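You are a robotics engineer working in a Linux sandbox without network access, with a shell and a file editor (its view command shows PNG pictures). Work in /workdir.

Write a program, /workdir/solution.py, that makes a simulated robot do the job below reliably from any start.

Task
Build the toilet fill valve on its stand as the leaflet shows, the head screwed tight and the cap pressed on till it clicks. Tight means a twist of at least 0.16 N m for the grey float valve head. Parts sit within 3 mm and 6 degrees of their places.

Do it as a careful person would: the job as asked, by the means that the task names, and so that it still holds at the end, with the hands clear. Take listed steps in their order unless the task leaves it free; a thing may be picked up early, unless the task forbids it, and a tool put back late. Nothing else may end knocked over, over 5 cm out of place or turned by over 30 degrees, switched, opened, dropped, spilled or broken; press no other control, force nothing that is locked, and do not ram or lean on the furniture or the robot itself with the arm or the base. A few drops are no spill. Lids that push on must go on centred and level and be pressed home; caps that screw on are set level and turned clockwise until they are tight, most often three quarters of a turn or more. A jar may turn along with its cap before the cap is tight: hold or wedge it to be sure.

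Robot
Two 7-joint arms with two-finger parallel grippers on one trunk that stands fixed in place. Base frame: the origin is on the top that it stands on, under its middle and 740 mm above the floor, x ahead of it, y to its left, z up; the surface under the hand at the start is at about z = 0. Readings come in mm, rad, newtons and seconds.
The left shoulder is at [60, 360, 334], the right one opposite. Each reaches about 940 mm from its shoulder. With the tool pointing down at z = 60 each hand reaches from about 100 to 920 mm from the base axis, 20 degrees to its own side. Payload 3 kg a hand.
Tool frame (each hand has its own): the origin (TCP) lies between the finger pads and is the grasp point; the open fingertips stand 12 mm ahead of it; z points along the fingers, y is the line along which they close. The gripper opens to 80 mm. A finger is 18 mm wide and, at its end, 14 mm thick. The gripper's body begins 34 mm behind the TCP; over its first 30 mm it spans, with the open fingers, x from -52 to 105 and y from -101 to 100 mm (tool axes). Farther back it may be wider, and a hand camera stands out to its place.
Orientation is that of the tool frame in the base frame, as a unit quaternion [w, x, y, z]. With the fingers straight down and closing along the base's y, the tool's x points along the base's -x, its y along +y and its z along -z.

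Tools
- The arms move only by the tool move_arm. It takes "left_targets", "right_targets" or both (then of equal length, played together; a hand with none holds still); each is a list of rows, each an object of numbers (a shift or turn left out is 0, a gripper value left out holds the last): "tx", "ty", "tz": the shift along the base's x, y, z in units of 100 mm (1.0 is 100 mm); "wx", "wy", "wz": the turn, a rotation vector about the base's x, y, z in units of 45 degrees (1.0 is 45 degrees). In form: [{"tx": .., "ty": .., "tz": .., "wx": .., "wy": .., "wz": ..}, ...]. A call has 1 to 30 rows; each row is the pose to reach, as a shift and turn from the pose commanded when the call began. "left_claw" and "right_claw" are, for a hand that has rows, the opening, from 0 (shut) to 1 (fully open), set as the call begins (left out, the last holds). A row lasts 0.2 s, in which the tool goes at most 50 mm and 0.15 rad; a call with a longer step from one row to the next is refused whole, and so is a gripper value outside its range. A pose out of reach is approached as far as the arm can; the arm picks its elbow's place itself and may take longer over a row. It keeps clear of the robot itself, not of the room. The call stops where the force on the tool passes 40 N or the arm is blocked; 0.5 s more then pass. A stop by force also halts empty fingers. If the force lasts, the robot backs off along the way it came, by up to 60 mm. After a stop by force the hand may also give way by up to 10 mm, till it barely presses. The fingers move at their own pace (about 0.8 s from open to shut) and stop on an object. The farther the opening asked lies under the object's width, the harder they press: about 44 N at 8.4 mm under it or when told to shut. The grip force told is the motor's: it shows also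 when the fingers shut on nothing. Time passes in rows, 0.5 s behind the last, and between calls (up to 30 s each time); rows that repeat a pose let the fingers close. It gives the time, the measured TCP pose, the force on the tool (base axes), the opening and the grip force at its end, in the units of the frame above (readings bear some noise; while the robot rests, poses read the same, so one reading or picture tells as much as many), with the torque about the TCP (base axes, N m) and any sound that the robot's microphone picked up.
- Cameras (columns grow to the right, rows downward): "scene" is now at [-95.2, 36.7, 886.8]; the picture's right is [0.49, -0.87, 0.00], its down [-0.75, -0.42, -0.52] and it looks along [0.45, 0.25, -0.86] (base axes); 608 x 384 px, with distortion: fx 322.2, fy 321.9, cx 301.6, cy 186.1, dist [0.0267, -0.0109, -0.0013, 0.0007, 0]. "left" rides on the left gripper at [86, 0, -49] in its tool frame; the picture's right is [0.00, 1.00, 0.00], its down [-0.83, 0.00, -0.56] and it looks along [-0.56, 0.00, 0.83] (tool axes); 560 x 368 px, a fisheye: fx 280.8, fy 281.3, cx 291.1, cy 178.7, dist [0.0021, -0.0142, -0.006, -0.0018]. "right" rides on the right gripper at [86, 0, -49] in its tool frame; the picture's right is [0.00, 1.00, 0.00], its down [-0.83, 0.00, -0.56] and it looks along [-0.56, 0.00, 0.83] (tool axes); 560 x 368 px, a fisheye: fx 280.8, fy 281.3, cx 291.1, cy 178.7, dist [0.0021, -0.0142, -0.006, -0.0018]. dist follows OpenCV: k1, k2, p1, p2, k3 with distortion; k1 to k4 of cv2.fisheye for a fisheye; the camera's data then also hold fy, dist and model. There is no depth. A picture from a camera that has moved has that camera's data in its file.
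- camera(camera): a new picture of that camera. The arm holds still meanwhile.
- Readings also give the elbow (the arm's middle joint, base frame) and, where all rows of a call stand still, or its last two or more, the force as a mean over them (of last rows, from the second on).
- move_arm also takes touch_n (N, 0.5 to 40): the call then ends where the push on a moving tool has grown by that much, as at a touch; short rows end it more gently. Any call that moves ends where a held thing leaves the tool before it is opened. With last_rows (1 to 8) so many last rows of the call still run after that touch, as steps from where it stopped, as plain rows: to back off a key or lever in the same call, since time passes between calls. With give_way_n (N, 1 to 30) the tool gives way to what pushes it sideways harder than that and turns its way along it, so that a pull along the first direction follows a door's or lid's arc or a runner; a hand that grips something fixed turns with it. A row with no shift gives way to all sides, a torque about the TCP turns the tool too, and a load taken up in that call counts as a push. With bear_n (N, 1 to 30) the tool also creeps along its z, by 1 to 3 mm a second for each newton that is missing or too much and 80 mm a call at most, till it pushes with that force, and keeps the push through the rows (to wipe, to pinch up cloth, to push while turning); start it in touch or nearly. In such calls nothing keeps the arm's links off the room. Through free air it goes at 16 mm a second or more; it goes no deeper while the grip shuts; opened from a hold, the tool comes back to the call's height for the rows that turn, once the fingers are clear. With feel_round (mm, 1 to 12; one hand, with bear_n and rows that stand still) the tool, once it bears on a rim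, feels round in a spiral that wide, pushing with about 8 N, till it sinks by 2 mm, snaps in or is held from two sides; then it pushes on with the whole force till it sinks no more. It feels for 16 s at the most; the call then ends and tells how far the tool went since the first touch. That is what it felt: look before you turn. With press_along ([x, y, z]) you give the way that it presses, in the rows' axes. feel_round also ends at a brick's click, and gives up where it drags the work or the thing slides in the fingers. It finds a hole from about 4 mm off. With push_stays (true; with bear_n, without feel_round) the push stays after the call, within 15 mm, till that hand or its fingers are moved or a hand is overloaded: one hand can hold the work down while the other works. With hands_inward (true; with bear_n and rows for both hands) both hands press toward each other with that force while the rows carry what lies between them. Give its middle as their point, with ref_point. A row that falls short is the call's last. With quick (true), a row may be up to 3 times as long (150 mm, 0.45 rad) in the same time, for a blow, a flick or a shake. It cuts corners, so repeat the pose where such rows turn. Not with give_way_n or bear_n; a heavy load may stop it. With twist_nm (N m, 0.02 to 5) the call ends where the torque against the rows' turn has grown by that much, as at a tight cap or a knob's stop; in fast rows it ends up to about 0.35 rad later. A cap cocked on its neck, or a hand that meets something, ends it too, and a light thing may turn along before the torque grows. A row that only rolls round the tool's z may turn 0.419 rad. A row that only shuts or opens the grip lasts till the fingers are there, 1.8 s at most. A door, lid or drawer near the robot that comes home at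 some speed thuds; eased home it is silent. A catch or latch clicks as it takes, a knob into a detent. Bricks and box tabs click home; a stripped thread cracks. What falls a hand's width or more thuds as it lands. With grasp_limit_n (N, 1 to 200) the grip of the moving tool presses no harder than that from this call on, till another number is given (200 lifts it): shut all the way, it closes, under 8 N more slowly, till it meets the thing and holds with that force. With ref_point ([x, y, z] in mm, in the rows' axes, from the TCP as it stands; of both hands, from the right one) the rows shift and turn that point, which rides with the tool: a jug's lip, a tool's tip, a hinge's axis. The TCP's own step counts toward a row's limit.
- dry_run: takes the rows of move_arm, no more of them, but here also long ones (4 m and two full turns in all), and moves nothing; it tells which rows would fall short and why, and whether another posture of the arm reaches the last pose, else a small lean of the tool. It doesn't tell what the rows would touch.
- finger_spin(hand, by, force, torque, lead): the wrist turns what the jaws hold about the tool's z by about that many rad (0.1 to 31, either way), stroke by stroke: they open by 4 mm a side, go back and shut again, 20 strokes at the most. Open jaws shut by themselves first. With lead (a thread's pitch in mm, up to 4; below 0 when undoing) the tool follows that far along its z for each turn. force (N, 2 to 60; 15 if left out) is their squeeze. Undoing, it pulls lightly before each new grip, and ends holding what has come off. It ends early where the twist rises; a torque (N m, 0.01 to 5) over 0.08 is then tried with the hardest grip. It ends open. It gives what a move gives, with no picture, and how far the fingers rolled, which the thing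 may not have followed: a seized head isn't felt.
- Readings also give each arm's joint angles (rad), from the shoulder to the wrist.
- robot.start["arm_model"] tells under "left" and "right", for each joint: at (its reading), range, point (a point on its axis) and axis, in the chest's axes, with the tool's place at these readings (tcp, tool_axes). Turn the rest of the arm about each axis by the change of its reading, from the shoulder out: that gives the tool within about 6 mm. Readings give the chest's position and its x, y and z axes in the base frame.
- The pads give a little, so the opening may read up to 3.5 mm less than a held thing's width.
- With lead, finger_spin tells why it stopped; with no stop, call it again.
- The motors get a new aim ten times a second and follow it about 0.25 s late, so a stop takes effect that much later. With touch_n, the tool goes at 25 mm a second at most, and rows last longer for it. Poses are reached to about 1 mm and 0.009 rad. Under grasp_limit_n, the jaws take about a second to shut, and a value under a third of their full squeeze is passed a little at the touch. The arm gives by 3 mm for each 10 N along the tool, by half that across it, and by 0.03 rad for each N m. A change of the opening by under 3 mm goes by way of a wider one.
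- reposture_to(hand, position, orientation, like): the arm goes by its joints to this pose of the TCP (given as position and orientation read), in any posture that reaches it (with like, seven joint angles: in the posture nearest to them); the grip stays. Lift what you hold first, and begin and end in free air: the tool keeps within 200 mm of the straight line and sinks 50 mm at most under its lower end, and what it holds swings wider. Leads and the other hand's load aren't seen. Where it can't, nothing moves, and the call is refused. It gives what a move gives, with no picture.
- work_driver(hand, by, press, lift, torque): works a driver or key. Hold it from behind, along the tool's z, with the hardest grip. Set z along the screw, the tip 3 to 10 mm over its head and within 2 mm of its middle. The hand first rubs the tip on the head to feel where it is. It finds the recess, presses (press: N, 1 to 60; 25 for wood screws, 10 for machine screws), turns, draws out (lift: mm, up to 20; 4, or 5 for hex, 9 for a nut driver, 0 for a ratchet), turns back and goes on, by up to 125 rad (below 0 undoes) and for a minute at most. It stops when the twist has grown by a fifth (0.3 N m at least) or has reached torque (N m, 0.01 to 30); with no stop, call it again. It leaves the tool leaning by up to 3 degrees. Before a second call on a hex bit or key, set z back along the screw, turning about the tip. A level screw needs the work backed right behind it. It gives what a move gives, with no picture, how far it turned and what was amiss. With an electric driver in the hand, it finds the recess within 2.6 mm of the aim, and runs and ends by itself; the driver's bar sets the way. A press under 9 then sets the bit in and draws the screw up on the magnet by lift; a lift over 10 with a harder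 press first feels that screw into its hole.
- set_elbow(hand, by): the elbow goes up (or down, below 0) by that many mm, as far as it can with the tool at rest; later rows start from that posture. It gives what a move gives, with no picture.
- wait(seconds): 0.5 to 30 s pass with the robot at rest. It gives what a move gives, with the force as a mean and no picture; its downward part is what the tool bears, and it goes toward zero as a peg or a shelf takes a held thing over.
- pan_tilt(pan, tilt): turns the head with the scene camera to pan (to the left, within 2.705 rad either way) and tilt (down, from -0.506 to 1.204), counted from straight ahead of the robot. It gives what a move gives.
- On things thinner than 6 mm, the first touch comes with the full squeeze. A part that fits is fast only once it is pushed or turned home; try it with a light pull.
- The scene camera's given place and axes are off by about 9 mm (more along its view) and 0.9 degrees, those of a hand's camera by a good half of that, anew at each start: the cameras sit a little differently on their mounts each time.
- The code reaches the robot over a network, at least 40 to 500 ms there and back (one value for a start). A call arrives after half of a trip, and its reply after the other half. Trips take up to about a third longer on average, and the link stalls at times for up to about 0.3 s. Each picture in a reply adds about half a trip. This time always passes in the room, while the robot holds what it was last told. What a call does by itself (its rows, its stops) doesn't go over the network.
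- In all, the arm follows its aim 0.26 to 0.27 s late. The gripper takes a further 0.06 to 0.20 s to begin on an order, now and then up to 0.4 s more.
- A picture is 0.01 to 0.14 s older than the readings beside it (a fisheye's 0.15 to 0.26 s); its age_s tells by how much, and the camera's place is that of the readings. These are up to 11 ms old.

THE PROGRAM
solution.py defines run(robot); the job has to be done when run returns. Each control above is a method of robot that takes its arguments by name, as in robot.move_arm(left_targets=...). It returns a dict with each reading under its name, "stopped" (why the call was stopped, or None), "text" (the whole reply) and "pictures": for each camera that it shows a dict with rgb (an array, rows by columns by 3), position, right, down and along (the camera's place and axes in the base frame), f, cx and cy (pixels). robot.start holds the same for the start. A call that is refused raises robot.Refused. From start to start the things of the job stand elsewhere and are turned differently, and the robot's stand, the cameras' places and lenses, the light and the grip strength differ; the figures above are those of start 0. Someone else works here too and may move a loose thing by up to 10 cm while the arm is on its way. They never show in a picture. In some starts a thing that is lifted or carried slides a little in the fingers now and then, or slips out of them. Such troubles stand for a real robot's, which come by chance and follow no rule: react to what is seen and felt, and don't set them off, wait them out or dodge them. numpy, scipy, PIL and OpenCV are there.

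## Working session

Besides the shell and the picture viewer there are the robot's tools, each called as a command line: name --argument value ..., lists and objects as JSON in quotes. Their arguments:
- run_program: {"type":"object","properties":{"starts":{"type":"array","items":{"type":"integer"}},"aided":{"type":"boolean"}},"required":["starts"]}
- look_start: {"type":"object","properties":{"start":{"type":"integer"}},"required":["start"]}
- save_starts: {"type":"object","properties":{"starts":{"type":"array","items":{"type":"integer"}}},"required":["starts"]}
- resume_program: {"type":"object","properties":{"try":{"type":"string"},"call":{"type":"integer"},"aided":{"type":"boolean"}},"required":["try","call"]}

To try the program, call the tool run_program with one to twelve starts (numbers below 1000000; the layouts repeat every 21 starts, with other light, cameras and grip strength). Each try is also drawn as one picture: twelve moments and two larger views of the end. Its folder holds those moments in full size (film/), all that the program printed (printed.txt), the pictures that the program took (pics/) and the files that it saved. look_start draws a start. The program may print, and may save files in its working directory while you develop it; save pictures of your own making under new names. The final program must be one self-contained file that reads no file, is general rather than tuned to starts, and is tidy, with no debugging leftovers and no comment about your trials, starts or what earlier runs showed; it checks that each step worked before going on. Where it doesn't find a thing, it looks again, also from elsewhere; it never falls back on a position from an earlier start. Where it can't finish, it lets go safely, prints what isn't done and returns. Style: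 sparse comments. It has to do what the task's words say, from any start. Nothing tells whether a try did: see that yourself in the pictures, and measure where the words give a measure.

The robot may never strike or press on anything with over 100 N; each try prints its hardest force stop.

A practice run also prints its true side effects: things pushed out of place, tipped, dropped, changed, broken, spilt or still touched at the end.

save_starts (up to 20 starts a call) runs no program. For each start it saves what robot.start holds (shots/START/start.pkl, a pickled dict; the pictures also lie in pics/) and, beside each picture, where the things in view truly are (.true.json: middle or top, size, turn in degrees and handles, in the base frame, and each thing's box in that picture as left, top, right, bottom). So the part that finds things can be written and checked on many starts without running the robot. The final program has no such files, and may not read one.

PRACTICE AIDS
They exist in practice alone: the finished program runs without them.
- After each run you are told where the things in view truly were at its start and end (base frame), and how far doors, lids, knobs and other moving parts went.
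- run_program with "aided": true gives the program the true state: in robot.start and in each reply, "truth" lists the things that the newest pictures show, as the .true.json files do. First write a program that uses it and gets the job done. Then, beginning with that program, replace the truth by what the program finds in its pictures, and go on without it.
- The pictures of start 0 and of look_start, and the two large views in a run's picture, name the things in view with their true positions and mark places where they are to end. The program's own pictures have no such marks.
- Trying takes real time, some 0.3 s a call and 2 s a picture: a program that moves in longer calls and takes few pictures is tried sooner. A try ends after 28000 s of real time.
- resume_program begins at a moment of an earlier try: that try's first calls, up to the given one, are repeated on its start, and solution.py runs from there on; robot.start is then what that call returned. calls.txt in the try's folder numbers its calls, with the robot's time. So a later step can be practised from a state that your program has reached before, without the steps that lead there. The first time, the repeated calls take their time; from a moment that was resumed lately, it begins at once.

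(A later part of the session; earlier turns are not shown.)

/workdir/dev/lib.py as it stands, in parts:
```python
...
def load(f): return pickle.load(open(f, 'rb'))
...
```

```bash
cd /workdir && cat src/30_hand.py src/40_bench.py
```

```text
# ---------------------------------------------------------------- moving

def line(start, end, step=35.0, swing=7.0):
    """Evenly spaced poses after start, up to end."""
    change = np.subtract(end, start)
    count = int(np.ceil(max(np.linalg.norm(change[:3]) / step, np.linalg.norm(change[3:]) / swing, 1)))
    return [start + change * (i + 1) / count for i in range(count)]


def backed(pose, distance):
    """The pose drawn back along the fingers."""
    return pose - np.r_[tool_axes(*pose[3:])[:, 2] * distance, 0, 0]


def raised(pose, height):
    return np.r_[pose[:2], max(pose[2], height), pose[3:]]


class Hand:
    """An arm with its gripper and camera."""

    def __init__(self, robot, side):
        self.robot, self.side = robot, side
        self.base = np.array(robot.start["arm_model"][side]["point"][0]) * FLAT
        self.sense = np.sign(self.base[1])
        self.note(robot.start)
        self.take_bearings()
        picture = robot.start["pictures"][side]
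        told = np.array([picture["right"], picture["down"], picture["along"]])
        self.mount = np.r_[told @ (picture["position"] - self.tcp), 0, 0, 0]
        self.white = None
        self.calibrated = False

    def note(self, reply):
        self.tcp, self.force, self.torque, self.gap, quaternion = (
            np.array(reply[f"{self.side}_{name}"], float)
            for name in ("position", "wrist_force", "wrist_torque", "finger_gap", "orientation"))
        self.axes = Rotation.from_quat(np.roll(quaternion, -1)).as_matrix()
        self.stopped, self.text = reply["stopped"], reply["text"]

    def take_bearings(self):
        """Takes the measured pose for the commanded one, from which the rows count."""
        yaw = self.wrist_yaw(self.tcp, bearing(self.axes[:, 1]) - 90)
        pitch = np.degrees(np.arctan2(self.axes[:, 2] @ heading(yaw), -self.axes[2, 2]))
        self.pose = np.r_[self.tcp, yaw, pitch]
        self.aim, self.aim_axes = self.tcp.copy(), self.axes

    def facing(self, point):
        return bearing(point[:2] - self.base[:2])

    def wrist_yaw(self, point, yaw):
        """The same yaw, counted as the wrist joint's range needs it at that point."""
        middle = self.facing(point) - 45 * self.sense
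        return middle + wrap(yaw - middle)

    def arc(self, start, end):
        """Like line, but round the arm's base."""
        ends = [np.r_[np.linalg.norm(p[:2] - self.base[:2]), self.facing(p), p[2:]] for p in (start, end)]
        change = ends[1] - ends[0]
        length = np.linalg.norm([change[0], np.radians(change[1]) * max(ends[0][0], ends[1][0]), change[2]])
        count = int(np.ceil(max(length / 35, np.linalg.norm(change[3:]) / 7, 1)))
        steps = (ends[0] + change * (i + 1) / count for i in range(count))
        return [np.r_[(self.base + heading(s[1]) * s[0])[:2], s[2:]] for s in steps]

    def targets(self, poses):
        rows, last = [], np.zeros(3)
        for pose in poses:
            spin = Rotation.from_matrix(tool_axes(*pose[3:]) @ self.aim_axes.T).as_rotvec()
            if np.linalg.norm(spin - last) > np.pi:
                spin *= 1 - 2 * np.pi / np.linalg.norm(spin)
            last = spin
            row = np.r_[(pose[:3] - self.aim) / 100, spin / (np.pi / 4)]
            rows.append(dict(zip(("tx", "ty", "tz", "wx", "wy", "wz"), row.round(5).tolist())))
        return {self.side + "_targets": rows}

    def reaches(self, poses):
        some = [poses[i] for i in np.unique(np.linspace(0, len(poses) - 1, 30).round().astype(int))]
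        return "fall short" not in self.robot.dry_run(**self.targets(some))["text"]

    def command(self, targets, gap, options):
        if gap is not None:
            options = {**options, self.side + "_claw": float(np.clip(gap / 80, 0, 1))}
        self.note(self.robot.move_arm(**targets, **options))

    def attempt(self, poses, gap=None, **options):
        """Goes through the poses, and tells whether it got to the last without a stop."""
        for i in range(0, len(poses), 24):
            self.command(self.targets(poses[i:i + 24]), gap, options)
            end = poses[i:i + 24][-1]
            missed = np.linalg.norm(self.tcp - end[:3]) > 4
            if self.stopped or missed or "bear_n" in options:
                self.take_bearings()
                if self.stopped or (missed and "bear_n" not in options):
                    return False
            else:
                self.pose, self.aim_axes = np.array(end), tool_axes(*end[3:])
                self.aim = end[:3] + 0.15 * (self.tcp - end[:3])
        return True

    def follow(self, poses, gap=None, **options):
        if not self.attempt(poses, gap, **options):
            raise Trouble(f"the {self.side} arm stopped on its way ({self.stopped or 'out of reach'})")

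    def go(self, pose, gap=None, step=35.0, **options):
        self.follow(line(self.pose, pose, step), gap, **options)

    def travel(self, pose, gap=None):
        self.follow(self.arc(self.pose, np.array(pose, float)), gap)

    def stay(self, rows, gap=None, **options):
        self.command({self.side + "_targets": [{"tz": 0.0}] * rows}, gap, options)
        if self.stopped or "bear_n" in options:
            self.take_bearings()

    def bear(self, force, rows, **options):
        """Creeps down until it pushes with that force."""
        self.stay(rows, bear_n=force, press_along=[0, 0, -1], **options)

    def look(self):
        picture = self.robot.camera(camera=self.side)["pictures"][self.side]
        view = View(picture, self.tcp, self.axes, self.gap, self.mount, self.white)
        self.white = view.white
        return view


# ---------------------------------------------------------------- what stands where

HAND_BLOCKS = (((-19, -102, -100), (19, 102, -34)), ((-53, -15, -80), (-19, 15, -45)),
               ((74, -15, -80), (95, 15, -47)), ((95, -15, -80), (110, 15, -60)),
               ((19, -15, -100), (80, 15, -66)), ((-35, -95, -160), (35, 95, -115)),
               ((-50, -50, -260), (50, 50, -100)))


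def fill_box(corners, spacing):
    spans = zip(corners.min(0), corners.max(0))
    return np.array(np.meshgrid(*(np.linspace(a, b, int((b - a) / spacing) + 2) for a, b in spans))).reshape(3, -1).T


BODY_POINTS = np.vstack([fill_box(np.array(block), 13) for block in HAND_BLOCKS])
BALL = unit(fill_box(np.array([[-1, -1, -1], [1, 1, 1]]), 0.4))


def hand_points(gap):
    """Points that fill the hand, in the tool frame."""
    return np.vstack([BODY_POINTS] + [fill_box(corners, 6) for corners in finger_boxes(gap)])


class Place:
    """Where a loose part rests."""

    def __init__(self, part, x, y, yaw, tilt, floor, score=0.0):
        self.spot, self.yaw, self.tilt, self.score = np.array([x, y]), yaw, tilt, score
        self.foot, self.axes = part.lying(x, y, yaw, tilt)
        self.foot[2] += floor


class Bench:
    """The stand with the parts on it, the loose parts, and the room between them."""

    def __init__(self, bases):
        self.stand = None  # x, y, yaw
        self.mounted = []
        self.loose = {}
        self.disturbed = set()  # parts that may no longer stand upright
        self.seen_free = np.any([np.linalg.norm(GROUND - base, axis=2) < 150 for base in bases], axis=0)
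        self.inside = None

    @property
    def stem(self):
        return np.append(self.stand[:2], 0)

    @property
    def top(self):
        return max([STEM.height] + [part.seat + part.height for part in self.mounted])

    def stack(self):
        return [(STEM, self.stem)] + [(part, self.stem + UP * part.seat) for part in self.mounted]

    def beyond_plate(self, points, plate):
        local = np.abs((points[..., :2] - self.stand[:2]) @ frame(self.stand[2], 0)[:2, :2])
        return (local - plate[:2]).max(-1)

    def resting(self, part, view, spot, slack):
        """Fits the part as it rests near the spot, in each way that it may lie there."""
        floor = WHITE_PLATE[3] * (self.beyond_plate(spot, WHITE_PLATE) < 0)
        best = None
        for tilt in part.rests if part in self.disturbed else (0,):
            def place(x):
                found = Place(part, *x, tilt, floor)
                return found.foot, found.axes

            for yaw in range(0, 360, 30) if tilt % 180 else (0,):
                x, fit = fit_part(part, [view], [*spot, yaw], [slack, slack, 20], place, slack, self.stack())
                found = Place(part, *x, tilt, floor, fit * view.fill(part, *place(x)))
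                if best is None or found.score > best.score:
                    best = found
        return best

    def survey(self, view, parts):
        """Notes the free bench and the loose parts that the view shows. Returns the parts found."""
        shapes = [(shape, foot, np.eye(3)) for shape, foot in self.stack()]
        found = []
        for part in sorted(parts, key=lambda p: p is HEAD):
            taken = silhouette(view, shapes)
            places = [(self.resting(part, view, spot, 7), score) for spot, score in likely_spots(view, part, taken)]
            places = [(place, place.score * score) for place, score in places if place.score * score > 0.08]
            if places:
                place = self.loose[part] = max(places, key=lambda p: p[1])[0]
                shapes.append((part, place.foot, place.axes))
                found.append(part)
        known = cv2.dilate(silhouette(view, shapes), np.ones((9, 9)))
        self.seen_free |= view.from_above(np.maximum(view.maps["bench"], known), 0) > 0.35
        self.seen_free |= self.beyond_plate(GROUND, BASE_PLATE) < 12
        blocked = cv2.morphologyEx(np.uint8(~self.seen_free), cv2.MORPH_OPEN, np.ones((7, 7)))
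        blocked = cv2.morphologyEx(blocked, cv2.MORPH_CLOSE, np.ones((15, 15)))
        self.inside = CELL * (cv2.distanceTransform(blocked, cv2.DIST_L2, 5)
                              - cv2.distanceTransform(1 - blocked, cv2.DIST_L2, 5))
        return found

    def clearance(self, points, skip=None):
        """The least distance from the points to anything but the bench top and the skipped part.

        What is not seen to be bench counts as a steep hill, which covers the leaning leaflets.
        """
        cells = np.int32(((points[:, :2] - GROUND[0, 0, :2]) / CELL).round()).clip(0, np.array(GROUND.shape[:2]) - 1)
        hill = np.minimum(2.2 * (self.inside[tuple(cells.T)] + 3), 280)
        gaps = [(points[:, 2] - hill) / 2.4, np.maximum(self.beyond_plate(points, BASE_PLATE), points[:, 2] - 5)]
        posts = [(self.stem, r, z) for r, z in STEM.profile[[1, 3, 6]] + [[0, 0], [0, 0], [1.4, 0]]]
        posts += [(self.stem, part.radius, part.seat + part.height) for part in self.mounted]
        for part, place in self.loose.items():
            if part is not skip:
                upright = place.tilt % 180 == 0
                reach = np.hypot(part.radius, part.height / 2)
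                posts.append((place.spot, part.radius if upright else reach, part.height if upright else 2 * reach))
        for centre, radius, top in posts:
            gaps.append(np.maximum(np.linalg.norm(points[:, :2] - centre[:2], axis=1) - radius, points[:, 2] - top))
        return np.min(gaps)

    def room(self, hand, poses, points, skip=None):
        """The least clearance of the hand's points and of its wrist along the poses."""
        least = np.inf
        for pose in poses[::-1]:
            axes = tool_axes(*pose[3:])
            inward = (hand.base - pose[:3]) * FLAT
            wrist = pose[:3] - 210 * axes[:, 2] + 88 * unit(inward - axes[:, 2] * (inward @ axes[:, 2]))
            least = min(least, self.clearance(np.vstack([pose[:3] + points @ axes.T, wrist + 60 * BALL]), skip))
            if least < 0:
                break
        return least
```

```bash
cd /workdir && cat src/50_job.py dev/mk.py dev/dbg.py dev/x_run.py dev/resume.py dev/lib.py
```

```text
# ---------------------------------------------------------------- the job

LOOKOUTS = ((370, 350, 320, 0, -25), (340, 130, 330, -30, -25), (330, 560, 330, 40, -25), (330, 330, 280, -5, -42))
RIGHT_REST = (380, -250, 380, 0, 0)
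PITCHES = (0, -8, -16, -24, -32, -40, -47, -53, -58, 12, 24)
TIGHT = 0.35  # N m, a good margin over what is asked


class Hold:
    """How a part sits in the fingers: the TCP in the part's axes, and the pitch that puts it upright."""

    def __init__(self, part, ahead, above, lean):
        self.part, self.values = part, np.array([ahead, above, lean], float)

    def pose(self, foot, yaw):
        ahead, above, lean = self.values
        return np.r_[foot + heading(yaw) * ahead + UP * above, yaw, lean]

    def place(self, hand, values=None):
        ahead, above, lean = self.values if values is None else values
        axes = hand.axes @ tool_axes(0, lean).T
        return hand.tcp - axes @ [ahead, 0, above], axes


class Job:
    def __init__(self, robot):
        self.left, self.right = Hand(robot, "left"), Hand(robot, "right")
        self.bench = Bench([self.left.base, self.right.base])
        self.done = []

    @property
    def safe_height(self):
        return self.bench.top + 60

    # ---- looking

    def find_stand(self):
        hand = self.left
        for lookout in LOOKOUTS:
            hand.travel(lookout, gap=80)
            view = hand.look()
            self.bench.stand = find_stand(view)
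            if self.bench.stand is not None and self.calibrate(hand, [view]):
                return
        raise Trouble("the stand was not found")

    def calibrate(self, hand, views):
        """Looks at the stand from all round to learn how the hand's camera sits."""
        bench = self.bench
        for swing, pitch, height in ((98, 0, 75), (18, -25, 125), (-72, 0, 75), (8, 0, 35)):
            yaw = hand.facing(bench.stem) + swing * hand.sense
            hand.travel([*bench.stand[:2], bench.top + height, yaw, pitch])
            views.append(hand.look())
        hand.go(raised(hand.pose, self.safe_height))
        mount, stand, fit = calibrate(views, hand.mount, bench.stand, bench.mounted)
        log('calibrate', mount - hand.mount, stand, fit)  #DBG
        if fit > 0.4:
            hand.mount, hand.calibrated = mount, True
            if hand is self.left:
                bench.stand = stand
        return hand.calibrated

    def locate(self, part):
        waiting = [p for p in PARTS if p not in self.bench.mounted]
        for lookout in LOOKOUTS:
            self.left.travel(lookout, gap=80)
            found = self.bench.survey(self.left.look(), waiting)
            log('survey', *[(p.name, self.bench.loose[p].spot.round(1).tolist(), self.bench.loose[p].tilt, round(float(self.bench.loose[p].score), 2)) for p in found])  #DBG
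            if part in found:
                return
        raise Trouble(f"the {part.name} was not found")

    def inspect(self, part):
        """How far the part on the stand is from its seat: shift, tilt and the score of the fit."""
        hand, bench = self.left, self.bench
        seat = bench.stem + UP * part.seat
        height = max(bench.top, part.seat + part.height + 6) + 30
        hand.go(raised(hand.pose, height), gap=80)
        views = []
        for swing in sorted((45, -45), key=lambda s: abs(hand.facing(seat) + s - hand.pose[3])):
            hand.go(np.r_[seat[:2], height, hand.facing(seat) + swing, 0])
            views.append(hand.look())
        hand.go(raised(hand.pose, self.safe_height))

        def place(x):
            return seat + x[:3], turn(np.radians([x[3], x[4], 0]))

        screens = [(shape, foot) for shape, foot in bench.stack() if shape is not part]
        x, fit = fit_part(part, views, np.zeros(5), [2, 2, 5, 8, 8], place, 5, screens)
        fill = np.mean([view.fill(part, *place(x)) for view in views])
        log('inspect', part.name, x, fit, fill)  #DBG
        return x[:3], np.hypot(*x[3:]), fit

    # ---- picking

    def grasps(self, hand, part, place):
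        """Poses at which the hand could take the part, with how it would then sit; the easiest first."""
        facing, reach = hand.facing(place.spot), np.linalg.norm(place.spot - hand.base[:2])
        ways = []
        for swing in range(-180, 180, 15):
            yaw = hand.wrist_yaw(place.spot, facing + swing)
            if abs(yaw - facing + 45 * hand.sense) > 150:
                continue
            for pitch in PITCHES:
                if reach - 200 * np.sin(np.radians(pitch)) * np.cos(np.radians(yaw - facing)) < 235:
                    continue
                drop = 12 * np.cos(np.radians(pitch)) + 9 * abs(np.sin(np.radians(pitch)))
                lowest = -(BODY_POINTS @ tool_axes(yaw, pitch)[2]).min()
                above = max(part.tips + drop, lowest + 2)
                pose = np.r_[place.foot + UP * above, yaw, pitch]
                ways.append((abs(pitch) / 8 + abs(yaw - facing) / 60, pose, Hold(part, 0, above, pitch)))
        return [way[1:] for way in sorted(ways, key=lambda way: way[0])]

    def way_in(self, hand, pose):
        """The poses from the safe height down to this one, the last stretch along the fingers."""
        reach = np.linalg.norm(pose[:2] - hand.base[:2])
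        corner = backed(pose, np.clip(290 - reach, 50, 130) if pose[4] else 50)
        gate = raised(corner, self.safe_height)
        return [gate] + line(gate, corner, 25) + line(corner, backed(pose, 45), 25), line(backed(pose, 45), pose, 15)

    def plan_pick(self, hand, part):
        bench, place = self.bench, self.bench.loose[part]
        ways, hopeless = self.grasps(hand, part, place), set()
        for play, margin in ((16, 7), (10, 2.5)):
            points = hand_points(part.width + play)
            for i, (pose, hold) in enumerate(ways):
                if i in hopeless:
                    continue
                descent, last = self.way_in(hand, pose)
                if bench.room(hand, descent + last, points, part) < margin:
                    continue
                route = hand.arc(hand.pose, descent[0])
                beyond = pose + np.r_[7 * unit((hand.base - pose[:3]) * FLAT), 0, 0]
                if bench.room(hand, route, points) > 5 and hand.reaches(route + descent + last + [beyond]):
                    return route, descent, pose, hold, part.width + play
                hopeless.add(i)
        return None

    def pick(self, hand, part):
        """Takes the part and lifts it. Returns how it is held, or None if it is no longer where it was seen."""
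        bench = self.bench
        plan = self.plan_pick(hand, part)
        if plan is None:
            raise Trouble(f"the {part.name} is out of reach")
        route, descent, pose, hold, gap = plan
        log('plan', pose, hold.values, gap)  #DBG
        hand.follow(route + descent[1:], gap=gap)
        place = bench.loose[part]
        near = bench.resting(part, hand.look(), place.spot, 5)
        log('near', near.spot, near.score)  #DBG
        if near.score < 0.12 or np.linalg.norm(near.spot - place.spot) > 7:
            hand.follow(descent[-2::-1])
            return None
        pose = pose + np.r_[near.foot - place.foot, 0, 0]
        hand.go(backed(pose, 25))
        if not hand.attempt(line(hand.pose, pose, 5), touch_n=4):
            hand.follow(line(hand.pose, descent[-1]) + descent[-2::-1])
            return None
        view = hand.look()
        at = bench.resting(part, view, near.spot, 2)  #DBG
        log('at', at.spot, at.score, hand.tcp)  #DBG
        hand.stay(1, gap=0, grasp_limit_n=200)
        hand.stay(2)
        hold.values[:2] = ((hand.tcp - near.foot) @ frame(pose[3], 0))[::2]
        log('grip', hand.gap, hand.force, hold.values)  #DBG
        self.in_hand(hand, hold)
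        if abs(hand.gap - part.width) > 4:
            hand.stay(4, gap=gap)
            hand.follow(line(hand.pose, descent[-1]) + descent[-2::-1])
            return None
        del bench.loose[part]
        hand.follow([hand.pose + [0, 0, 6, 0, 0]] + line(pose + [0, 0, 6, 0, 0], descent[-1]) + descent[-2::-1])
        self.in_hand(hand, hold)  #DBG
        return hold

    def in_hand(self, hand, hold):
        view = hand.look()
        x, fit = fit_part(hold.part, [view], hold.values, [3, 3, 6], lambda x: hold.place(hand, x), 3)
        log('in hand', x - hold.values, fit, view.fill(hold.part, *hold.place(hand, x)), hand.gap)  #DBG
        return x

    # ---- fitting

    def carry(self, hold):
        """Brings the part over the stem."""
        hand, bench, part = self.left, self.bench, hold.part
        facing = hand.facing(bench.stem)
        points = hand_points(part.width)
        for swing in (15, 45, -15, -45, 75, -75, 100, -105, -135, -165):
            over = hold.pose(bench.stem + UP * (bench.top + 10), facing + swing)
            gate = raised(over, self.safe_height)
            route = hand.arc(hand.pose, gate)
            seat = hold.pose(bench.stem + UP * part.seat, facing + swing)
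            if bench.room(hand, route, points) > 5 and hand.reaches(route + line(gate, raised(seat, STEM.height - 28))):
                hand.follow(route + line(gate, over))
                return
        raise Trouble(f"the {part.name} cannot be brought over the stem")

    def height_of(self, hold):
        return hold.place(self.left)[0][2]

    def enter(self, hold):
        """Lowers the part past the rim that guides it."""
        hand, part, stem = self.left, hold.part, self.bench.stem
        yaw = hand.pose[3]
        for shift, angle in [(0, 0)] + [(r, a) for r in (1.3, 2.6) for a in (0, 180, 60, 240, 120, 300)]:
            spot = stem + heading(yaw + angle) * shift
            hand.go(hold.pose(spot + UP * (part.rim + 4), yaw))
            hand.attempt(line(hand.pose, hold.pose(spot + UP * (part.rim - 12), yaw), 1.5), touch_n=6)
            log('touched', hold.place(hand)[0] - stem, hand.force, hand.stopped and hand.stopped[:70])  #DBG
            if hand.stopped and self.height_of(hold) > part.rim - 3.5 and part not in (RING, FLOAT):
                hand.bear(10, 5, feel_round=3)
                log('felt', hold.place(hand)[0] - stem, hand.force, hand.text)  #DBG
            if self.height_of(hold) < part.rim - 3.5:
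                return
        raise Trouble(f"the {part.name} does not go on")

    def let_go(self, part):
        hand = self.left
        hand.stay(4, gap=part.width + 14)

    def slide_down(self, hold):
        hand = self.left
        low = np.r_[hand.pose[:2], STEM.height - 28, hand.pose[3:]]
        ok = hand.attempt(line(hand.pose, low, 5), touch_n=8)
        log('slid', ok, hold.place(hand)[0] - self.bench.stem, hand.force)  #DBG

    def screw(self):
        hand, stem = self.left, self.bench.stem
        start = hand.facing(stem) + 80
        height = hand.tcp[2]
        for _ in range(12):
            hand.stay(1, gap=HEAD.width + 14)
            hand.go(np.r_[stem[:2], height, start, 0])
            hand.stay(1, gap=0, grasp_limit_n=200)
            turned = hand.attempt(line(hand.pose, hand.pose - [0, 0, 0, 160, 0], swing=10), bear_n=3, twist_nm=0.1)
            height = hand.tcp[2]
            log('stroke', hand.pose, hand.force, hand.torque, hand.gap, hand.stopped)  #DBG
            if not turned:
                break
        for _ in range(25):
            hand.stay(10)
            log('twist', hand.pose, hand.force, hand.torque)  #DBG
            if hand.torque[2] > TIGHT:
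                return
            hand.go(hand.pose - [0, 0, 0, np.clip((TIGHT - hand.torque[2]) * 25, 2, 6), 0])
        raise Trouble("the valve head does not come tight")

    def press(self, hold):
        hand = self.left
        hand.bear(20, 10)
        log('pressed', hold.place(hand)[0] - self.bench.stem, hand.force, hand.text)  #DBG

    def fit(self, part):
        hold = None
        for _ in range(4):
            self.locate(part)
            hold = self.pick(self.left, part)
            if hold:
                break
        self.carry(hold)
        self.in_hand(self.left, hold)
        self.enter(hold)
        if part in (RING, FLOAT):
            self.slide_down(hold)
        elif part is HEAD:
            self.screw()
        elif part is CAP:
            self.press(hold)
        self.let_go(part)
        self.bench.mounted.append(part)
        self.inspect(part)

    def build(self):
        self.right.travel(RIGHT_REST)
        self.find_stand()
        for part in PARTS:
            self.fit(part)
        self.left.travel(LOOKOUTS[0])


def run(robot):
    Job(robot).build()
import sys,glob
src=''.join(open(f).read() for f in sorted(glob.glob('/workdir/src/*.py')))
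for f in sys.argv[1:]: src+='\n'+open(f).read()
open('/workdir/solution.py','w').write(src)
import pickle, time
np.set_printoptions(suppress=True, precision=2, linewidth=200)
_state = {'n': 0, 't': 0, 'truth': None}
def log(*a):
    print(f"[{_state['t']:.0f}s p{_state['n']}]", *[round(float(x), 2) if isinstance(x, (float, np.floating)) else (' / '.join(l for l in x.split('\n') if not l.startswith(('left_', 'right_', 'time', 'chest', 'head'))) if isinstance(x, str) else x) for x in a])
_note = Hand.note
def _note2(self, reply):
    _state['t'] = reply['time']; _note(self, reply)
    for l in reply['text'].split('\n'):
        if 'heard' in l: log('SOUND', l)
Hand.note = _note2
def _look(self):
    r = self.robot.camera(camera=self.side); picture = r['pictures'][self.side]
    _state['n'] += 1
    view = View(picture, self.tcp, self.axes, self.gap, self.mount, self.white); self.white = view.white
    pickle.dump({'pic': picture, 'p': self.tcp, 'R': self.axes, 'gap': self.gap, 'mount': self.mount, 'white': self.white, 'truth': r.get('truth')}, open(f"p{_state['n']}.pkl", 'wb'))
    return view
Hand.look = _look
import sys, io, contextlib
def run(robot):
    job = Job(robot)
    with open('log.txt', 'w') as f, contextlib.redirect_stdout(f):
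        try:
            job.build(); msg = 'done'
        except Trouble as t:
            msg = 'TROUBLE ' + str(t); log(msg, job.left.text); job.left.look(); job.left.stay(10); job.left.look()
    print(msg[:200])
def resumed(robot, mount, stand, mounted):
    robot.start['arm_model'] = {'left': {'point': [[60, 360, 0]]}, 'right': {'point': [[60, -360, 0]]}}
    robot.start['pictures'] = {k: robot.camera(camera=k)['pictures'][k] for k in ('left', 'right')}
    job = Job(robot)
    job.left.mount += mount; job.left.calibrated = True
    job.bench.stand = np.array(stand); job.bench.mounted = list(mounted)
    return job
import glob, sys, pickle
src = ''.join(open(f).read() for f in sorted(glob.glob('/workdir/src/*.py')))
exec(compile(src, 'src', 'exec'))
def load(f): return pickle.load(open(f, 'rb'))
def mount0(d):
    A = np.array([d['pic'][k] for k in ('right', 'down', 'along')]).T
    return np.r_[(d['pic']['position'] - d['p']) @ A, 0, 0, 0]
def view(f, mount=None, white=None, gap=80):
    d = load(f); v = View(d['pic'], d['p'], d['R'], d.get('gap', gap), mount0(d) if mount is None else mount, white); v.d = d
    return v
def draw(v, groups, origin, axes, size=300, half=None, tag=''):
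    uv = np.vstack([v.project(origin + g[0] @ axes.T) for g in groups]); o = np.concatenate([g[2] for g in groups])
    c = (uv.min(0) + uv.max(0)) / 2; half = half or np.ptp(uv, axis=0).max() * 0.62; s = size / 2 / half
    M = np.array([[-s, 0, size / 2 + s * c[0]], [0, -s, size / 2 + s * c[1]]])
    im = cv2.warpAffine(v.rgb[..., ::-1], M, (size, size), flags=cv2.INTER_CUBIC)
    im = np.uint8(np.clip(255 * (np.clip(im, 0, 255) / max(60, np.percentile(im, 95))) ** 0.8, 0, 255))
    ok = v.read(v.clear, uv[None])[0] > 0.5
    for p, oo, k in zip(uv @ M[:, :2].T + M[:, 2], o, ok):
        if k: cv2.circle(im, tuple(np.int32(p * 16)), 10, (255, 0, 255) if oo else (255, 255, 0), -1, cv2.LINE_AA, 4)
    cv2.putText(im, tag, (2, 12), 0, 0.42, (0, 255, 255), 1)
    return im
def sheet(ims, cols, out='/workdir/pics/m.png'):
    ims = ims + [np.zeros_like(ims[0])] * (-len(ims) % cols)
    cv2.imwrite(out, np.vstack([np.hstack(ims[i:i + cols]) for i in range(0, len(ims), cols)]))
```

```bash
cd /workdir && ls runs | tail -30; cat runs/016_start6/log.txt | cut -c1-220; cat dev/t_plan.py; ls shots
```

```text
006_start0
007_start0
008_start0
009_start0
010_start0
011_start0
012_start1
012_start11
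012_start13
012_start15
012_start18
012_start2
012_start3
012_start30
012_start37
012_start4
012_start5
012_start7
013_start7
014_start0
015_start0
016_start0
016_start1
016_start2
016_start3
016_start4
016_start5
016_start6
016_start7
017_start2
[22s p5] calibrate [-3.49  1.21 -0.73  0.36  0.42  0.25] [288.19 179.8    0.06] 0.76
[25s p6] survey ('lock ring', [301.6, 290.1], 0, 0.61) ('float', [385.4, 321.0], 0, 0.34) ('diaphragm', [191.6, 305.2], 0, 0.8) ('top cap', [322.4, 485.2], 0, 0.71) ('valve head', [398.8, 403.6], 0, 0.42)
[25s p6] plan [301.63 290.07  16.02 -91.14 -16.  ] [  0.    16.02 -16.  ] 49
[32s p7] near [302.1  289.05] 0.66
[35s p8] at [301.98 288.9 ] 0.63 [302.  288.8  15.8]
[38s p8] grip 32.9 [-0.7 -0.2  0.1] [  0.26  15.6  -16.  ]
[38s p9] in hand [ 0.67 -0.88  0.26] 0.66 1.0 32.9
[41s p10] in hand [ 0.34 -0.45  0.07] 0.75 1.0 32.9
[44s p11] in hand [ 0.3  -0.42  0.08] 0.78 1.0 32.9
[47s p11] touched [  0.17  -0.37 122.1 ] [ 1.  -0.4  0.5] stopped in row 7 (left hand): the force on the tool changed by as much
[50s p11] touched [  1.52  -0.66 122.3 ] [-1.1 -0.2  1.4] stopped in row 7 (left hand): the force on the tool changed by as much
[53s p11] touched [ -1.19  -0.15 123.9 ] [1.6 0.  1. ] stopped in row 8 (left hand): the force on the tool changed by as much
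[56s p11] touched [  1.35   0.26 122.6 ] [-2.5 -2.5  0.2] stopped in row 7 (left hand): the force on the tool changed by as much
[60s p11] touched [ -0.12   0.25 113.6 ] [ 0.2  0.2 -0.4] stopped in row 11 (left hand): the force on the tool changed by as muc
[61s p11] slid False [ -0.44   0.12 112.5 ] [-1.2  0.1 -0.2]
[71s p13] inspect lock ring [-0.39  0.35  0.19  0.79  0.4 ] 0.75 0.8
[74s p14] survey ('float', [385.3, 319.8], 0, 0.43) ('diaphragm', [191.4, 304.2], 0, 0.85) ('top cap', [322.7, 483.7], 0, 0.8) ('valve head', [397.1, 402.9], 0, 0.41)
[74s p14] plan [385.3  319.84  34.   -37.04   0.  ] [ 0. 34.  0.] 69
[79s p15] near [385.53 319.79] 0.55
[82s p16] at [385.17 320.22] 0.4 [384.9 320.5  33.9]
[85s p16] grip 52.7 [1.2 0.  0.7] [-1.03 34.2   0.  ]
[85s p17] in hand [ 0.87 -0.55 -0.94] 0.6 0.74 52.7
[88s p18] in hand [ 0.9  -0.56 -0.95] 0.5 0.55 52.7
[90s p19] in hand [ 0.79 -0.58 -0.66] 0.48 0.49 52.7
[94s p19] touched [ -1.43  -0.2  112.79] [ 0.8 -0.2 -0.7] None
[97s p19] slid True [-0.18 -0.39 63.2 ] [-0.1  0.  -0.8]
[106s p21] inspect float [ 0.04 -0.38 -0.65 -0.8   0.27] 0.46 0.55
[110s p22] survey ('diaphragm', [192.2, 304.6], 0, 0.77) ('top cap', [323.3, 484.0], 0, 0.77) ('valve head', [398.0, 403.8], 0, 0.41)
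[110s p22] plan [397.96 403.84  26.     7.39   0.  ] [ 0. 26.  0.] 59
[114s p23] near [397.13 402.79] 0.19
[117s p24] at [397.68 402.26] 0.23 [396.3 401.7  24. ]
[120s p24] grip 43.0 [-0.1  0.   0.3] [-0.94 24.2   0.  ]
[120s p25] in hand [ 0.15 -0.21 -0.07] 0.42 0.53 43.0
[123s p26] in hand [ 0.45 -0.46 -0.29] 0.49 0.87 43.0
[126s p27] in hand [ 0.25 -0.13  0.25] 0.4 0.26 43.0
[129s p27] touched [ -1.11   0.74 117.2 ] [-0.7  1.4  0.1] stopped in row 9 (left hand): the force on the tool changed by as much
[138s p27] stroke [ 288.2   180.    140.5  -118.41    0.  ] [-2.2  4.4  1.3] [-0.04 -0.04 -0.04] 42.8 None
[151s p27] stroke [ 288.    180.1   138.7  -117.99    0.06] [-4.2  7.   2.1] [ 0.1   0.1  -0.02] 42.9 None
[164s p27] stroke [ 288.2   180.5   136.8  -118.31    0.  ] [-3.1  8.4 -0.3] [ 0.06 -0.12 -0.01] 42.8 None
[177s p27] stroke [ 288.4   180.6   135.3  -118.41   -0.22] [-1.5 14.8  2.9] [-0.1   0.02  0.01] 43.2 None
[190s p27] stroke [ 288.3   180.5   132.5  -117.99    0.14] [-0.5 16.6  1.6] [-0.16 -0.11 -0.05] 42.9 None
[203s p27] stroke [ 288.8   181.2   131.4  -118.15   -0.06] [ 1.8 18.9  5.1] [0.07 0.11 0.  ] 42.8 None
[216s p27] stroke [287.   182.1  130.   -66.84   0.19] [-0.5 -0.6 -0.3] [-0.06  0.04 -0.05] 43.0 stopped in row 13 (left hand): the torque grew by the amount asked; the commanded pose is now the measured one
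[219s p27] twist [287.   182.1  130.   -66.84   0.19] [ 0.5 -1.2  0.1] [-0.06  0.02 -0.01]
[222s p27] twist [287.   182.1  130.   -72.84   0.19] [ 0.9 -0.1  0.3] [ 0.02 -0.03  0.09]
[226s p27] twist [287.   182.1  130.   -78.84   0.19] [ 1.1  0.8 -0.2] [0.01 0.   0.19]
[229s p27] twist [287.   182.1  130.   -82.84   0.19] [4.7 1.6 0.7] [ 0.01 -0.03  0.3 ]
[233s p27] twist [287.   182.1  130.   -84.84   0.19] [ 4.8  1.6 -1.4] [ 0.   -0.06  0.3 ]
[236s p27] twist [287.   182.1  130.   -86.84   0.19] [ 6.2 -0.5  0.2] [0.02 0.02 0.2 ]
[240s p27] twist [287.   182.1  130.   -90.59   0.19] [ 5.4  1.6 -0.6] [ 0.   -0.06  0.53]
[249s p29] inspect valve head [-0.66 -0.19 -0.59 -1.03 -0.03] 0.49 0.55
[251s p30] survey ('diaphragm', [192.7, 305.6], 0, 0.85) ('top cap', [323.4, 485.1], 0, 0.76)
[251s p30] plan [192.73 305.62  22.27   7.72 -47.  ] [  0.    22.27 -47.  ] 27
[255s p31] near [191.31 303.53] 0.66
[258s p32] at [191.28 303.64] 0.73 [191.2 304.   21.6]
[261s p32] grip 11.0 [-0.4 -0.4 -0.3] [ -0.34  21.2  -47.  ]
[261s p33] in hand [ 0.38 -1.27 -0.88] 0.74 0.84 11.0
[264s p34] in hand [ 0.46 -1.78 -1.05] 0.79 0.83 11.0
[267s p35] in hand [ 0.42 -1.38 -1.03] 0.53 0.84 11.0
[270s p35] touched [  0.12  -0.02 147.2 ] [-0.2 -0.5  0.5] stopped in row 6 (left hand): the force on the tool changed by as much
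[278s p35] felt [ -0.6   0.1 142.5] [-1.6  0.8  1.5] left joints allow a turn about the tool's z of: [3.665, -2.618] / the left tool went since the first touch: [0.2, -0.4, -4.1] / stopped in row 5 (left hand): it sank a
[288s p37] inspect diaphragm [ 0.18 -0.42 -0.91 -1.01 -1.25] 0.52 0.85
[291s p38] survey ('top cap', [323.7, 483.5], 0, 0.79)
[291s p38] plan [323.7  483.48  19.    25.09   0.  ] [ 0. 19.  0.] 59
[298s p39] near [323.2  482.81] 0.69
[301s p40] at [322.49 482.46] 0.52 [323.5 481.6  18.2]
[304s p40] grip 43.0 [-0.2  0.1 -0.5] [-0.39 18.2   0.  ]
[304s p41] in hand [-0.24  0.69 -0.37] 0.67 0.91 43.0
[308s p42] in hand [-0.28  0.74 -0.31] 0.55 0.69 43.0
[311s p43] in hand [-0.16  0.69 -0.5 ] 0.64 0.85 43.0
[314s p43] touched [ -0.01   0.42 146.9 ] [ 0.2  0.8 -0.6] stopped in row 7 (left hand): the force on the tool changed by as much
[317s p43] SOUND heard: snap
[317s p43] felt [ -0.39   0.37 141.  ] [ 0.1 -0.4  0.7] left joints allow a turn about the tool's z of: [3.491, -2.618] / the left tool went since the first touch: [-0.8, -0.1, -5.5] / heard: snap / stopped in row 5 (lef
[320s p43] pressed [ -0.39   0.37 140.9 ] [-6.5  2.7 18.8] left joints allow a turn about the tool's z of: [3.491, -2.618]
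[323s p43] TROUBLE the left arm stopped on its way (out of reach) left joints allow a turn about the tool's z of: [4.712, -2.618]
from lib import *
np.set_printoptions(suppress=True,precision=1,linewidth=200)
class FH(Hand):
    def __init__(s,side='left'):
        s.side=side; s.sense=1 if side=='left' else -1; s.base=np.array([60,360*s.sense,0.]); s.pose=np.array([370,350,320,0,-25.])
def pv(f):
    d=load(f); v=View(d['pic'],d['p'],d['R'],d['gap'],d['mount'],d['white']); v.d=d; return v
if __name__=='__main__':
  for f,part,n in (('../runs/016_start7/p6.pkl',RING,0),('../runs/016_start1/p31.pkl',DIAPHRAGM,3)):
    job=Job.__new__(Job); B=job.bench=Bench([np.array([60,360,0]),np.array([60,-360,0])]); B.stand=np.array([288,180,0.]); B.mounted=list(PARTS[:n])
    B.survey(pv(f),PARTS[n:]); h=FH(); print({p.name:B.loose[p].spot for p in B.loose})
    pts=hand_points(part.width+10); out={}
    for pose,hold in job.grasps(h,part,B.loose[part]):
        de,la=job.way_in(h,pose)
        out.setdefault(int(pose[4]),{})[round(pose[3]-h.facing(pose))]=(round(B.room(h,la,pts,part)),round(B.room(h,de,pts,part)),round(B.room(h,h.arc(h.pose,de[0]),pts)))
    for k,v in out.items(): print(k,*[f'{a}:{b[0]},{b[1]},{b[2]}' for a,b in sorted(v.items())])
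0
1
10
11
12
13
14
15
16
17
18
19
2
3
4
5
6
7
8
9
```

View /workdir/start0/pics/000_scene.png

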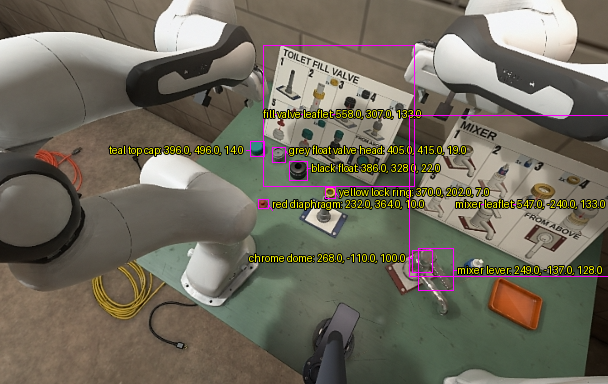

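```bash
cd /workdir && python3 - <<'E'
import json,glob,numpy as np
for s in range(20):
    things={}
    for f in glob.glob(f'shots/{s}/**/*.true.json',recursive=True):
        d=json.load(open(f))
        L=d if isinstance(d,list) else d.get('things',d)
        for t in L:
            things[t['name']]=t
    row=[]
    for k in ('lock ring','black float','valve head','diaphragm','top cap'):
        t=[v for n,v in things.items() if k in n]
        if not t: row.append('-'); continue
        p=np.array(t[0].get('middle',t[0].get('top')))[:2]
        row.append(f"{p[0]:4.0f},{p[1]:4.0f} r{np.linalg.norm(p-[60,360]):3.0f} s{np.linalg.norm(p-[288,180]):3.0f}")
    print(f'{s:2d}',' | '.join(row))
print(things.keys()); print(list(things.values())[0])
E
cat dev/x_post.py | head -60; cat runs/016_start1/log.txt | tail -12 | cut -c1-200
```

```text
def run(robot):
    a, b = Hand(robot,'left'), Hand(robot,'right')
    b.travel([380,-250,380,0,0])
    a.travel([370,350,320,0,-25],gap=45)
    def code(pose):
        t = robot.dry_run(**a.targets([np.array(pose,float)]))['text']
        return 'O' if 'fall short' not in t else 'P' if 'another posture' in t else '.'
    for be in (-40, 10):
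      for pitch in (0, 10, 20, -10):
        print(be, pitch, *[f'{r}:'+''.join(code([*(a.base+heading(be)*r)[:2], 18, be+dy, pitch]) for dy in range(-180,180,45)) for r in (120,135,150,170,200,230)])
    for r, z in ((170, 200), (170, 120), (150,150), (200,200)):
      for dy in (180, 135, -135):
        p = a.base + heading(0)*r + UP*z; q = Rotation.from_matrix(tool_axes(dy, 0)).as_quat()
        try:
            t = robot.reposture_to(hand='left', position=p.tolist(), orientation=np.roll(q, 1).tolist()); a.note(t); a.take_bearings()
            print(r, z, dy, t['left_joint angles'], t['left_elbow'], t['time'], t['stopped'])
        except robot.Refused as e: print(r, z, dy, e)
[175s p27] stroke [ 288.3   180.6   134.6  -117.99   -0.08] [0.8 5.  4.6] [ 0.05 -0.03 -0.02] 42.9 None
[187s p27] stroke [ 288.3   180.6   132.7  -118.41   -0.06] [1.4 3.5 4.1] [ 0.01  0.03 -0.02] 42.6 None
[198s p27] stroke [287.4  180.9  130.9  -58.     0.26] [0.2 1.  0.3] [-0.01  0.01 -0.07] 43.1 stopped in row 12 (left hand): the torque grew by the amount asked; the commanded pose is now the measured
[201s p27] twist [287.4  180.9  130.9  -58.     0.26] [ 0.  -0.1  0.7] [ 0.01 -0.02 -0.1 ]
[204s p27] twist [287.4  180.9  130.9  -64.     0.26] [0.3 0.3 0.7] [0.   0.01 0.13]
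[207s p27] twist [287.4  180.9  130.9  -69.5    0.26] [ 1.2 -0.3 -0.1] [-0.03 -0.06  0.17]
[211s p27] twist [287.4  180.9  130.9  -74.     0.26] [-0.4 -0.8  0.1] [ 0.01 -0.02  0.25]
[214s p27] twist [287.4  180.9  130.9  -76.5    0.26] [ 0.  -0.1  0.1] [ 0.03 -0.02  0.26]
[217s p27] twist [287.4  180.9  130.9  -78.75   0.26] [-0.1 -1.2  0.4] [-0.05 -0.01  0.46]
[225s p29] inspect valve head [ 0.76 -0.48 -1.62 -0.6  -1.37] 0.48 0.68
[227s p30] survey ('diaphragm', [203.0, 275.0], 0, 0.8) ('top cap', [292.0, 498.8], 0, 0.63)
[227s p30] TROUBLE the diaphragm is out of reach left joints allow a turn about the tool's z of: [3.665, -3.142]Traceback (most recent call last):
  File "<stdin>", line 13, in <module>
IndexError: too many indices for array: array is 0-dimensional, but 1 were indexed
```

```bash
cd /workdir && ls shots/0 shots/0/pics; head -c 900 shots/0/pics/*scene*.true.json
```

```text
shots/0:
pics
start.pkl

shots/0/pics:
000_left.json
000_left.png
000_left.true.json
000_right.json
000_right.png
000_right.true.json
000_scene.json
000_scene.png
000_scene.true.json
{"time_s": 0.0, "things": [{"name": "yellow lock ring", "centre": [370.0, 202.0, 7.0], "size": [33.0, 33.0, 14.0], "yaw": -88.0, "tilt": 0, "foot_top_z": [0.0, 14.0], "box": [325, 187, 335, 198]}, {"name": "black float", "centre": [386.0, 328.0, 22.0], "size": [53.0, 53.0, 44.0], "yaw": -78.0, "tilt": 0, "foot_top_z": [0.0, 44.0], "box": [289, 161, 307, 180]}, {"name": "red diaphragm", "centre": [232.0, 364.0, 10.0], "size": [29.0, 29.0, 19.0], "yaw": -82.0, "tilt": 0, "foot_top_z": [0.0, 19.0], "box": [258, 199, 268, 208]}, {"name": "grey float valve head", "centre": [405.0, 415.0, 19.0], "size": [44.0, 44.0, 38.0], "yaw": -89.0, "tilt": 0, "foot_top_z": [0.0, 38.0], "box": [272, 147, 285, 162]}, {"name":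 "teal top cap", "centre": [396.0, 496.0, 14.0], "size": [43.0, 43.0, 27.0], "yaw": -81.0, "tilt": 0, "foot_top_z": [0.0, 27.0], "box": [250, 141, 264, 156]}, {"name": "fill valve leafl
```

```bash
cd /workdir && cat > dev/layouts.py <<'E'
import json,glob,numpy as np
def layout(s):
    things={}
    for f in glob.glob(f'/workdir/shots/{s}/pics/*.true.json'):
        for t in json.load(open(f))['things']: things[t['name']]=t
    out=[]
    for k in ('lock ring','black float','valve head','diaphragm','top cap'):
        t=[v for n,v in things.items() if k in n]
        out.append(np.array(t[0]['centre'][:2]) if t else None)
    return out
if __name__=='__main__':
  for s in range(20):
    print(f'{s:2d}',' | '.join('-'*21 if p is None else f"{p[0]:4.0f},{p[1]:4.0f} r{np.linalg.norm(p-[60,360]):3.0f} s{np.linalg.norm(p-[288,180]):3.0f}" for p in layout(s)))
E
python3 dev/layouts.py; python3 - <<'E'
import pickle,numpy as np
d=pickle.load(open('/workdir/shots/0/start.pkl','rb'))
import pprint; pprint.pprint(d['arm_model'],width=200)
print(d.keys())
E
```

```text
 0  370, 202 r348 s 85 |  386, 328 r328 s178 |  405, 415 r349 s263 |  232, 364 r172 s192 |  396, 496 r362 s334
 1  278, 323 r221 s143 |  406, 278 r356 s153 |  383, 367 r323 s210 |  204, 274 r168 s126 |  296, 497 r273 s317
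 2  198, 171 r234 s 90 |  389, 333 r330 s183 |  399, 427 r346 s271 |  169, 263 r146 s145 |  336, 463 r295 s287
 3  219, 321 r164 s157 |  383, 217 r353 s102 |  401, 330 r342 s188 |  158, 271 r132 s159 |  360, 433 r309 s263
 4  200, 282 r160 s135 |  371, 252 r329 s110 |  396, 441 r346 s282 |  403, 354 r343 s209 |  276, 512 r264 s332
 5  201, 288 r158 s139 |  390, 279 r340 s142 |  389, 418 r334 s259 |  368, 356 r308 s193 |  338, 491 r307 s315
 6  302, 289 r252 s110 |  386, 320 r328 s171 |  398, 403 r341 s249 |  192, 304 r143 s157 |  324, 483 r291 s305
 7  191, 287 r150 s144 |  400, 218 r368 s118 |  403, 360 r343 s214 |  388, 291 r335 s149 |  233, 428 r186 s254
 8  302, 297 r250 s118 |  393, 220 r361 s112 |  380, 384 r321 s224 |  250, 359 r190 s183 |  378, 509 r351 s341
 9  403, 206 r376 s118 |  371, 283 r320 s132 |  406, 392 r347 s243 |  184, 255 r162 s128 |  398, 504 r367 s342
10  226, 291 r180 s127 |  389, 243 r349 s119 |  398, 362 r338 s213 |  227, 366 r167 s196 |  299, 450 r255 s270
11  300, 288 r251 s109 |  427, 333 r368 s207 |  427, 437 r375 s292 |  227, 320 r172 s153 |  239, 510 r234 s334
12  199, 221 r197 s 98 |  396, 253 r353 s130 |  385, 415 r330 s254 |  279, 298 r228 s118 |  236, 508 r230 s332
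13  371, 252 r329 s110 |  377, 336 r318 s180 |  380, 455 r334 s290 |  308, 382 r249 s203 |  231, 359 r171 s188
14  175, 280 r140 s151 |  385, 295 r331 s150 |  390, 436 r339 s276 |  394, 362 r334 s211 |  297, 492 r271 s312
15  253, 296 r203 s121 |  374, 298 r320 s146 |  366, 381 r307 s216 |  312, 280 r264 s103 |  217, 379 r158 s211
16  201, 184 r226 s 87 |  377, 259 r333 s119 |  372, 356 r312 s195 |  286, 434 r238 s254 |  311, 516 r296 s337
17  396, 191 r376 s109 |  406, 314 r349 s179 |  398, 431 r345 s274 |  202, 311 r150 s157 |  261, 498 r244 s319
18  195, 240 r181 s111 |  370, 286 r319 s134 |  371, 384 r312 s220 |  269, 416 r216 s237 |  218, 516 r222 s343
19  285, 312 r230 s132 |  376, 296 r322 s146 |  380, 385 r321 s225 |  222, 333 r164 s167 |  341, 501 r314 s325
{'left': {'at': [0.048, -0.87319, -0.4407, 2.80701, -0.36111, 1.18194, -0.10385],
          'axis': [[0.0, 0.0, -1.0], [0.0481, 0.9988, 0.0], [0.7655, -0.0368, -0.6423], [-0.2302, 0.9166, -0.3269], [-0.9204, -0.0959, 0.3791], [-0.1037, 0.9946, 0.0], [0.0001, 0.0, 1.0]],
          'point': [[60.0, 360.0, 0.0], [60.0, 360.0, 0.0], [-181.9, 371.6, 203.0], [-132.3, 404.5, 260.2], [247.2, 473.3, 186.0], [247.2, 473.3, 186.0], [334.7, 482.5, 79.0]],
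          'range': [[-2.86234, 2.86234], [-1.72788, 1.72788], [-2.86234, 2.86234], [0.10472, 3.03687], [-2.86234, 2.86234], [-0.57596, 3.12414], [-3.64774, 2.07694]],
          'slides': [False, False, False, False, False, False, False],
          'tcp': [334.7, 482.5, -21.0],
          'tool_axes': [[-1.0, 0.0, 0.0001], [0.0, 1.0, 0.0], [-0.0001, 0.0, -1.0]]},
 'right': {'at': [0.62657, 0.0295, 0.10175, 1.89421, -0.00332, 1.21789, 0.72937],
           'axis': [[0.0, 0.0, 1.0], [-0.5863, 0.8101, 0.0], [0.0239, 0.0173, 0.9996], [-0.6656, 0.7463, 0.003], [0.6997, 0.6253, -0.3455], [-0.6664, 0.7456, 0.0], [0.0001, 0.0, -1.0]],
           'point': [[60.0, -360.0, 0.0], [60.0, -360.0, 0.0], [67.6, -354.5, 315.9], [129.1, -299.6, 313.5], [419.2, -40.7, 258.2], [419.2, -40.7, 258.2], [484.8, 17.9, 151.2]],
           'range': [[-2.86234, 2.86234], [-1.72788, 1.72788], [-2.86234, 2.86234], [0.10472, 3.03687], [-2.86234, 2.86234], [-0.57596, 3.12414], [-3.64774, 2.07694]],
           'slides': [False, False, False, False, False, False, False],
           'tcp': [484.8, 17.9, 51.2],
           'tool_axes': [[-1.0, 0.0, -0.0001], [0.0, 1.0, 0.0], [0.0001, 0.0, -1.0]]}}
dict_keys(['stopped', 'text', 'time', 'left_position', 'left_orientation', 'left_wrist_force', 'left_wrist_torque', 'left_finger_gap', 'left_gripper_force', 'left_joint angles', 'left_elbow', 'right_position', 'right_orientation', 'right_wrist_force', 'right_wrist_torque', 'right_finger_gap', 'right_gripper_force', 'right_joint angles', 'right_elbow', 'chest position', 'chest axes', 'head pan, tilt', 'pictures', 'arm_model'])
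```

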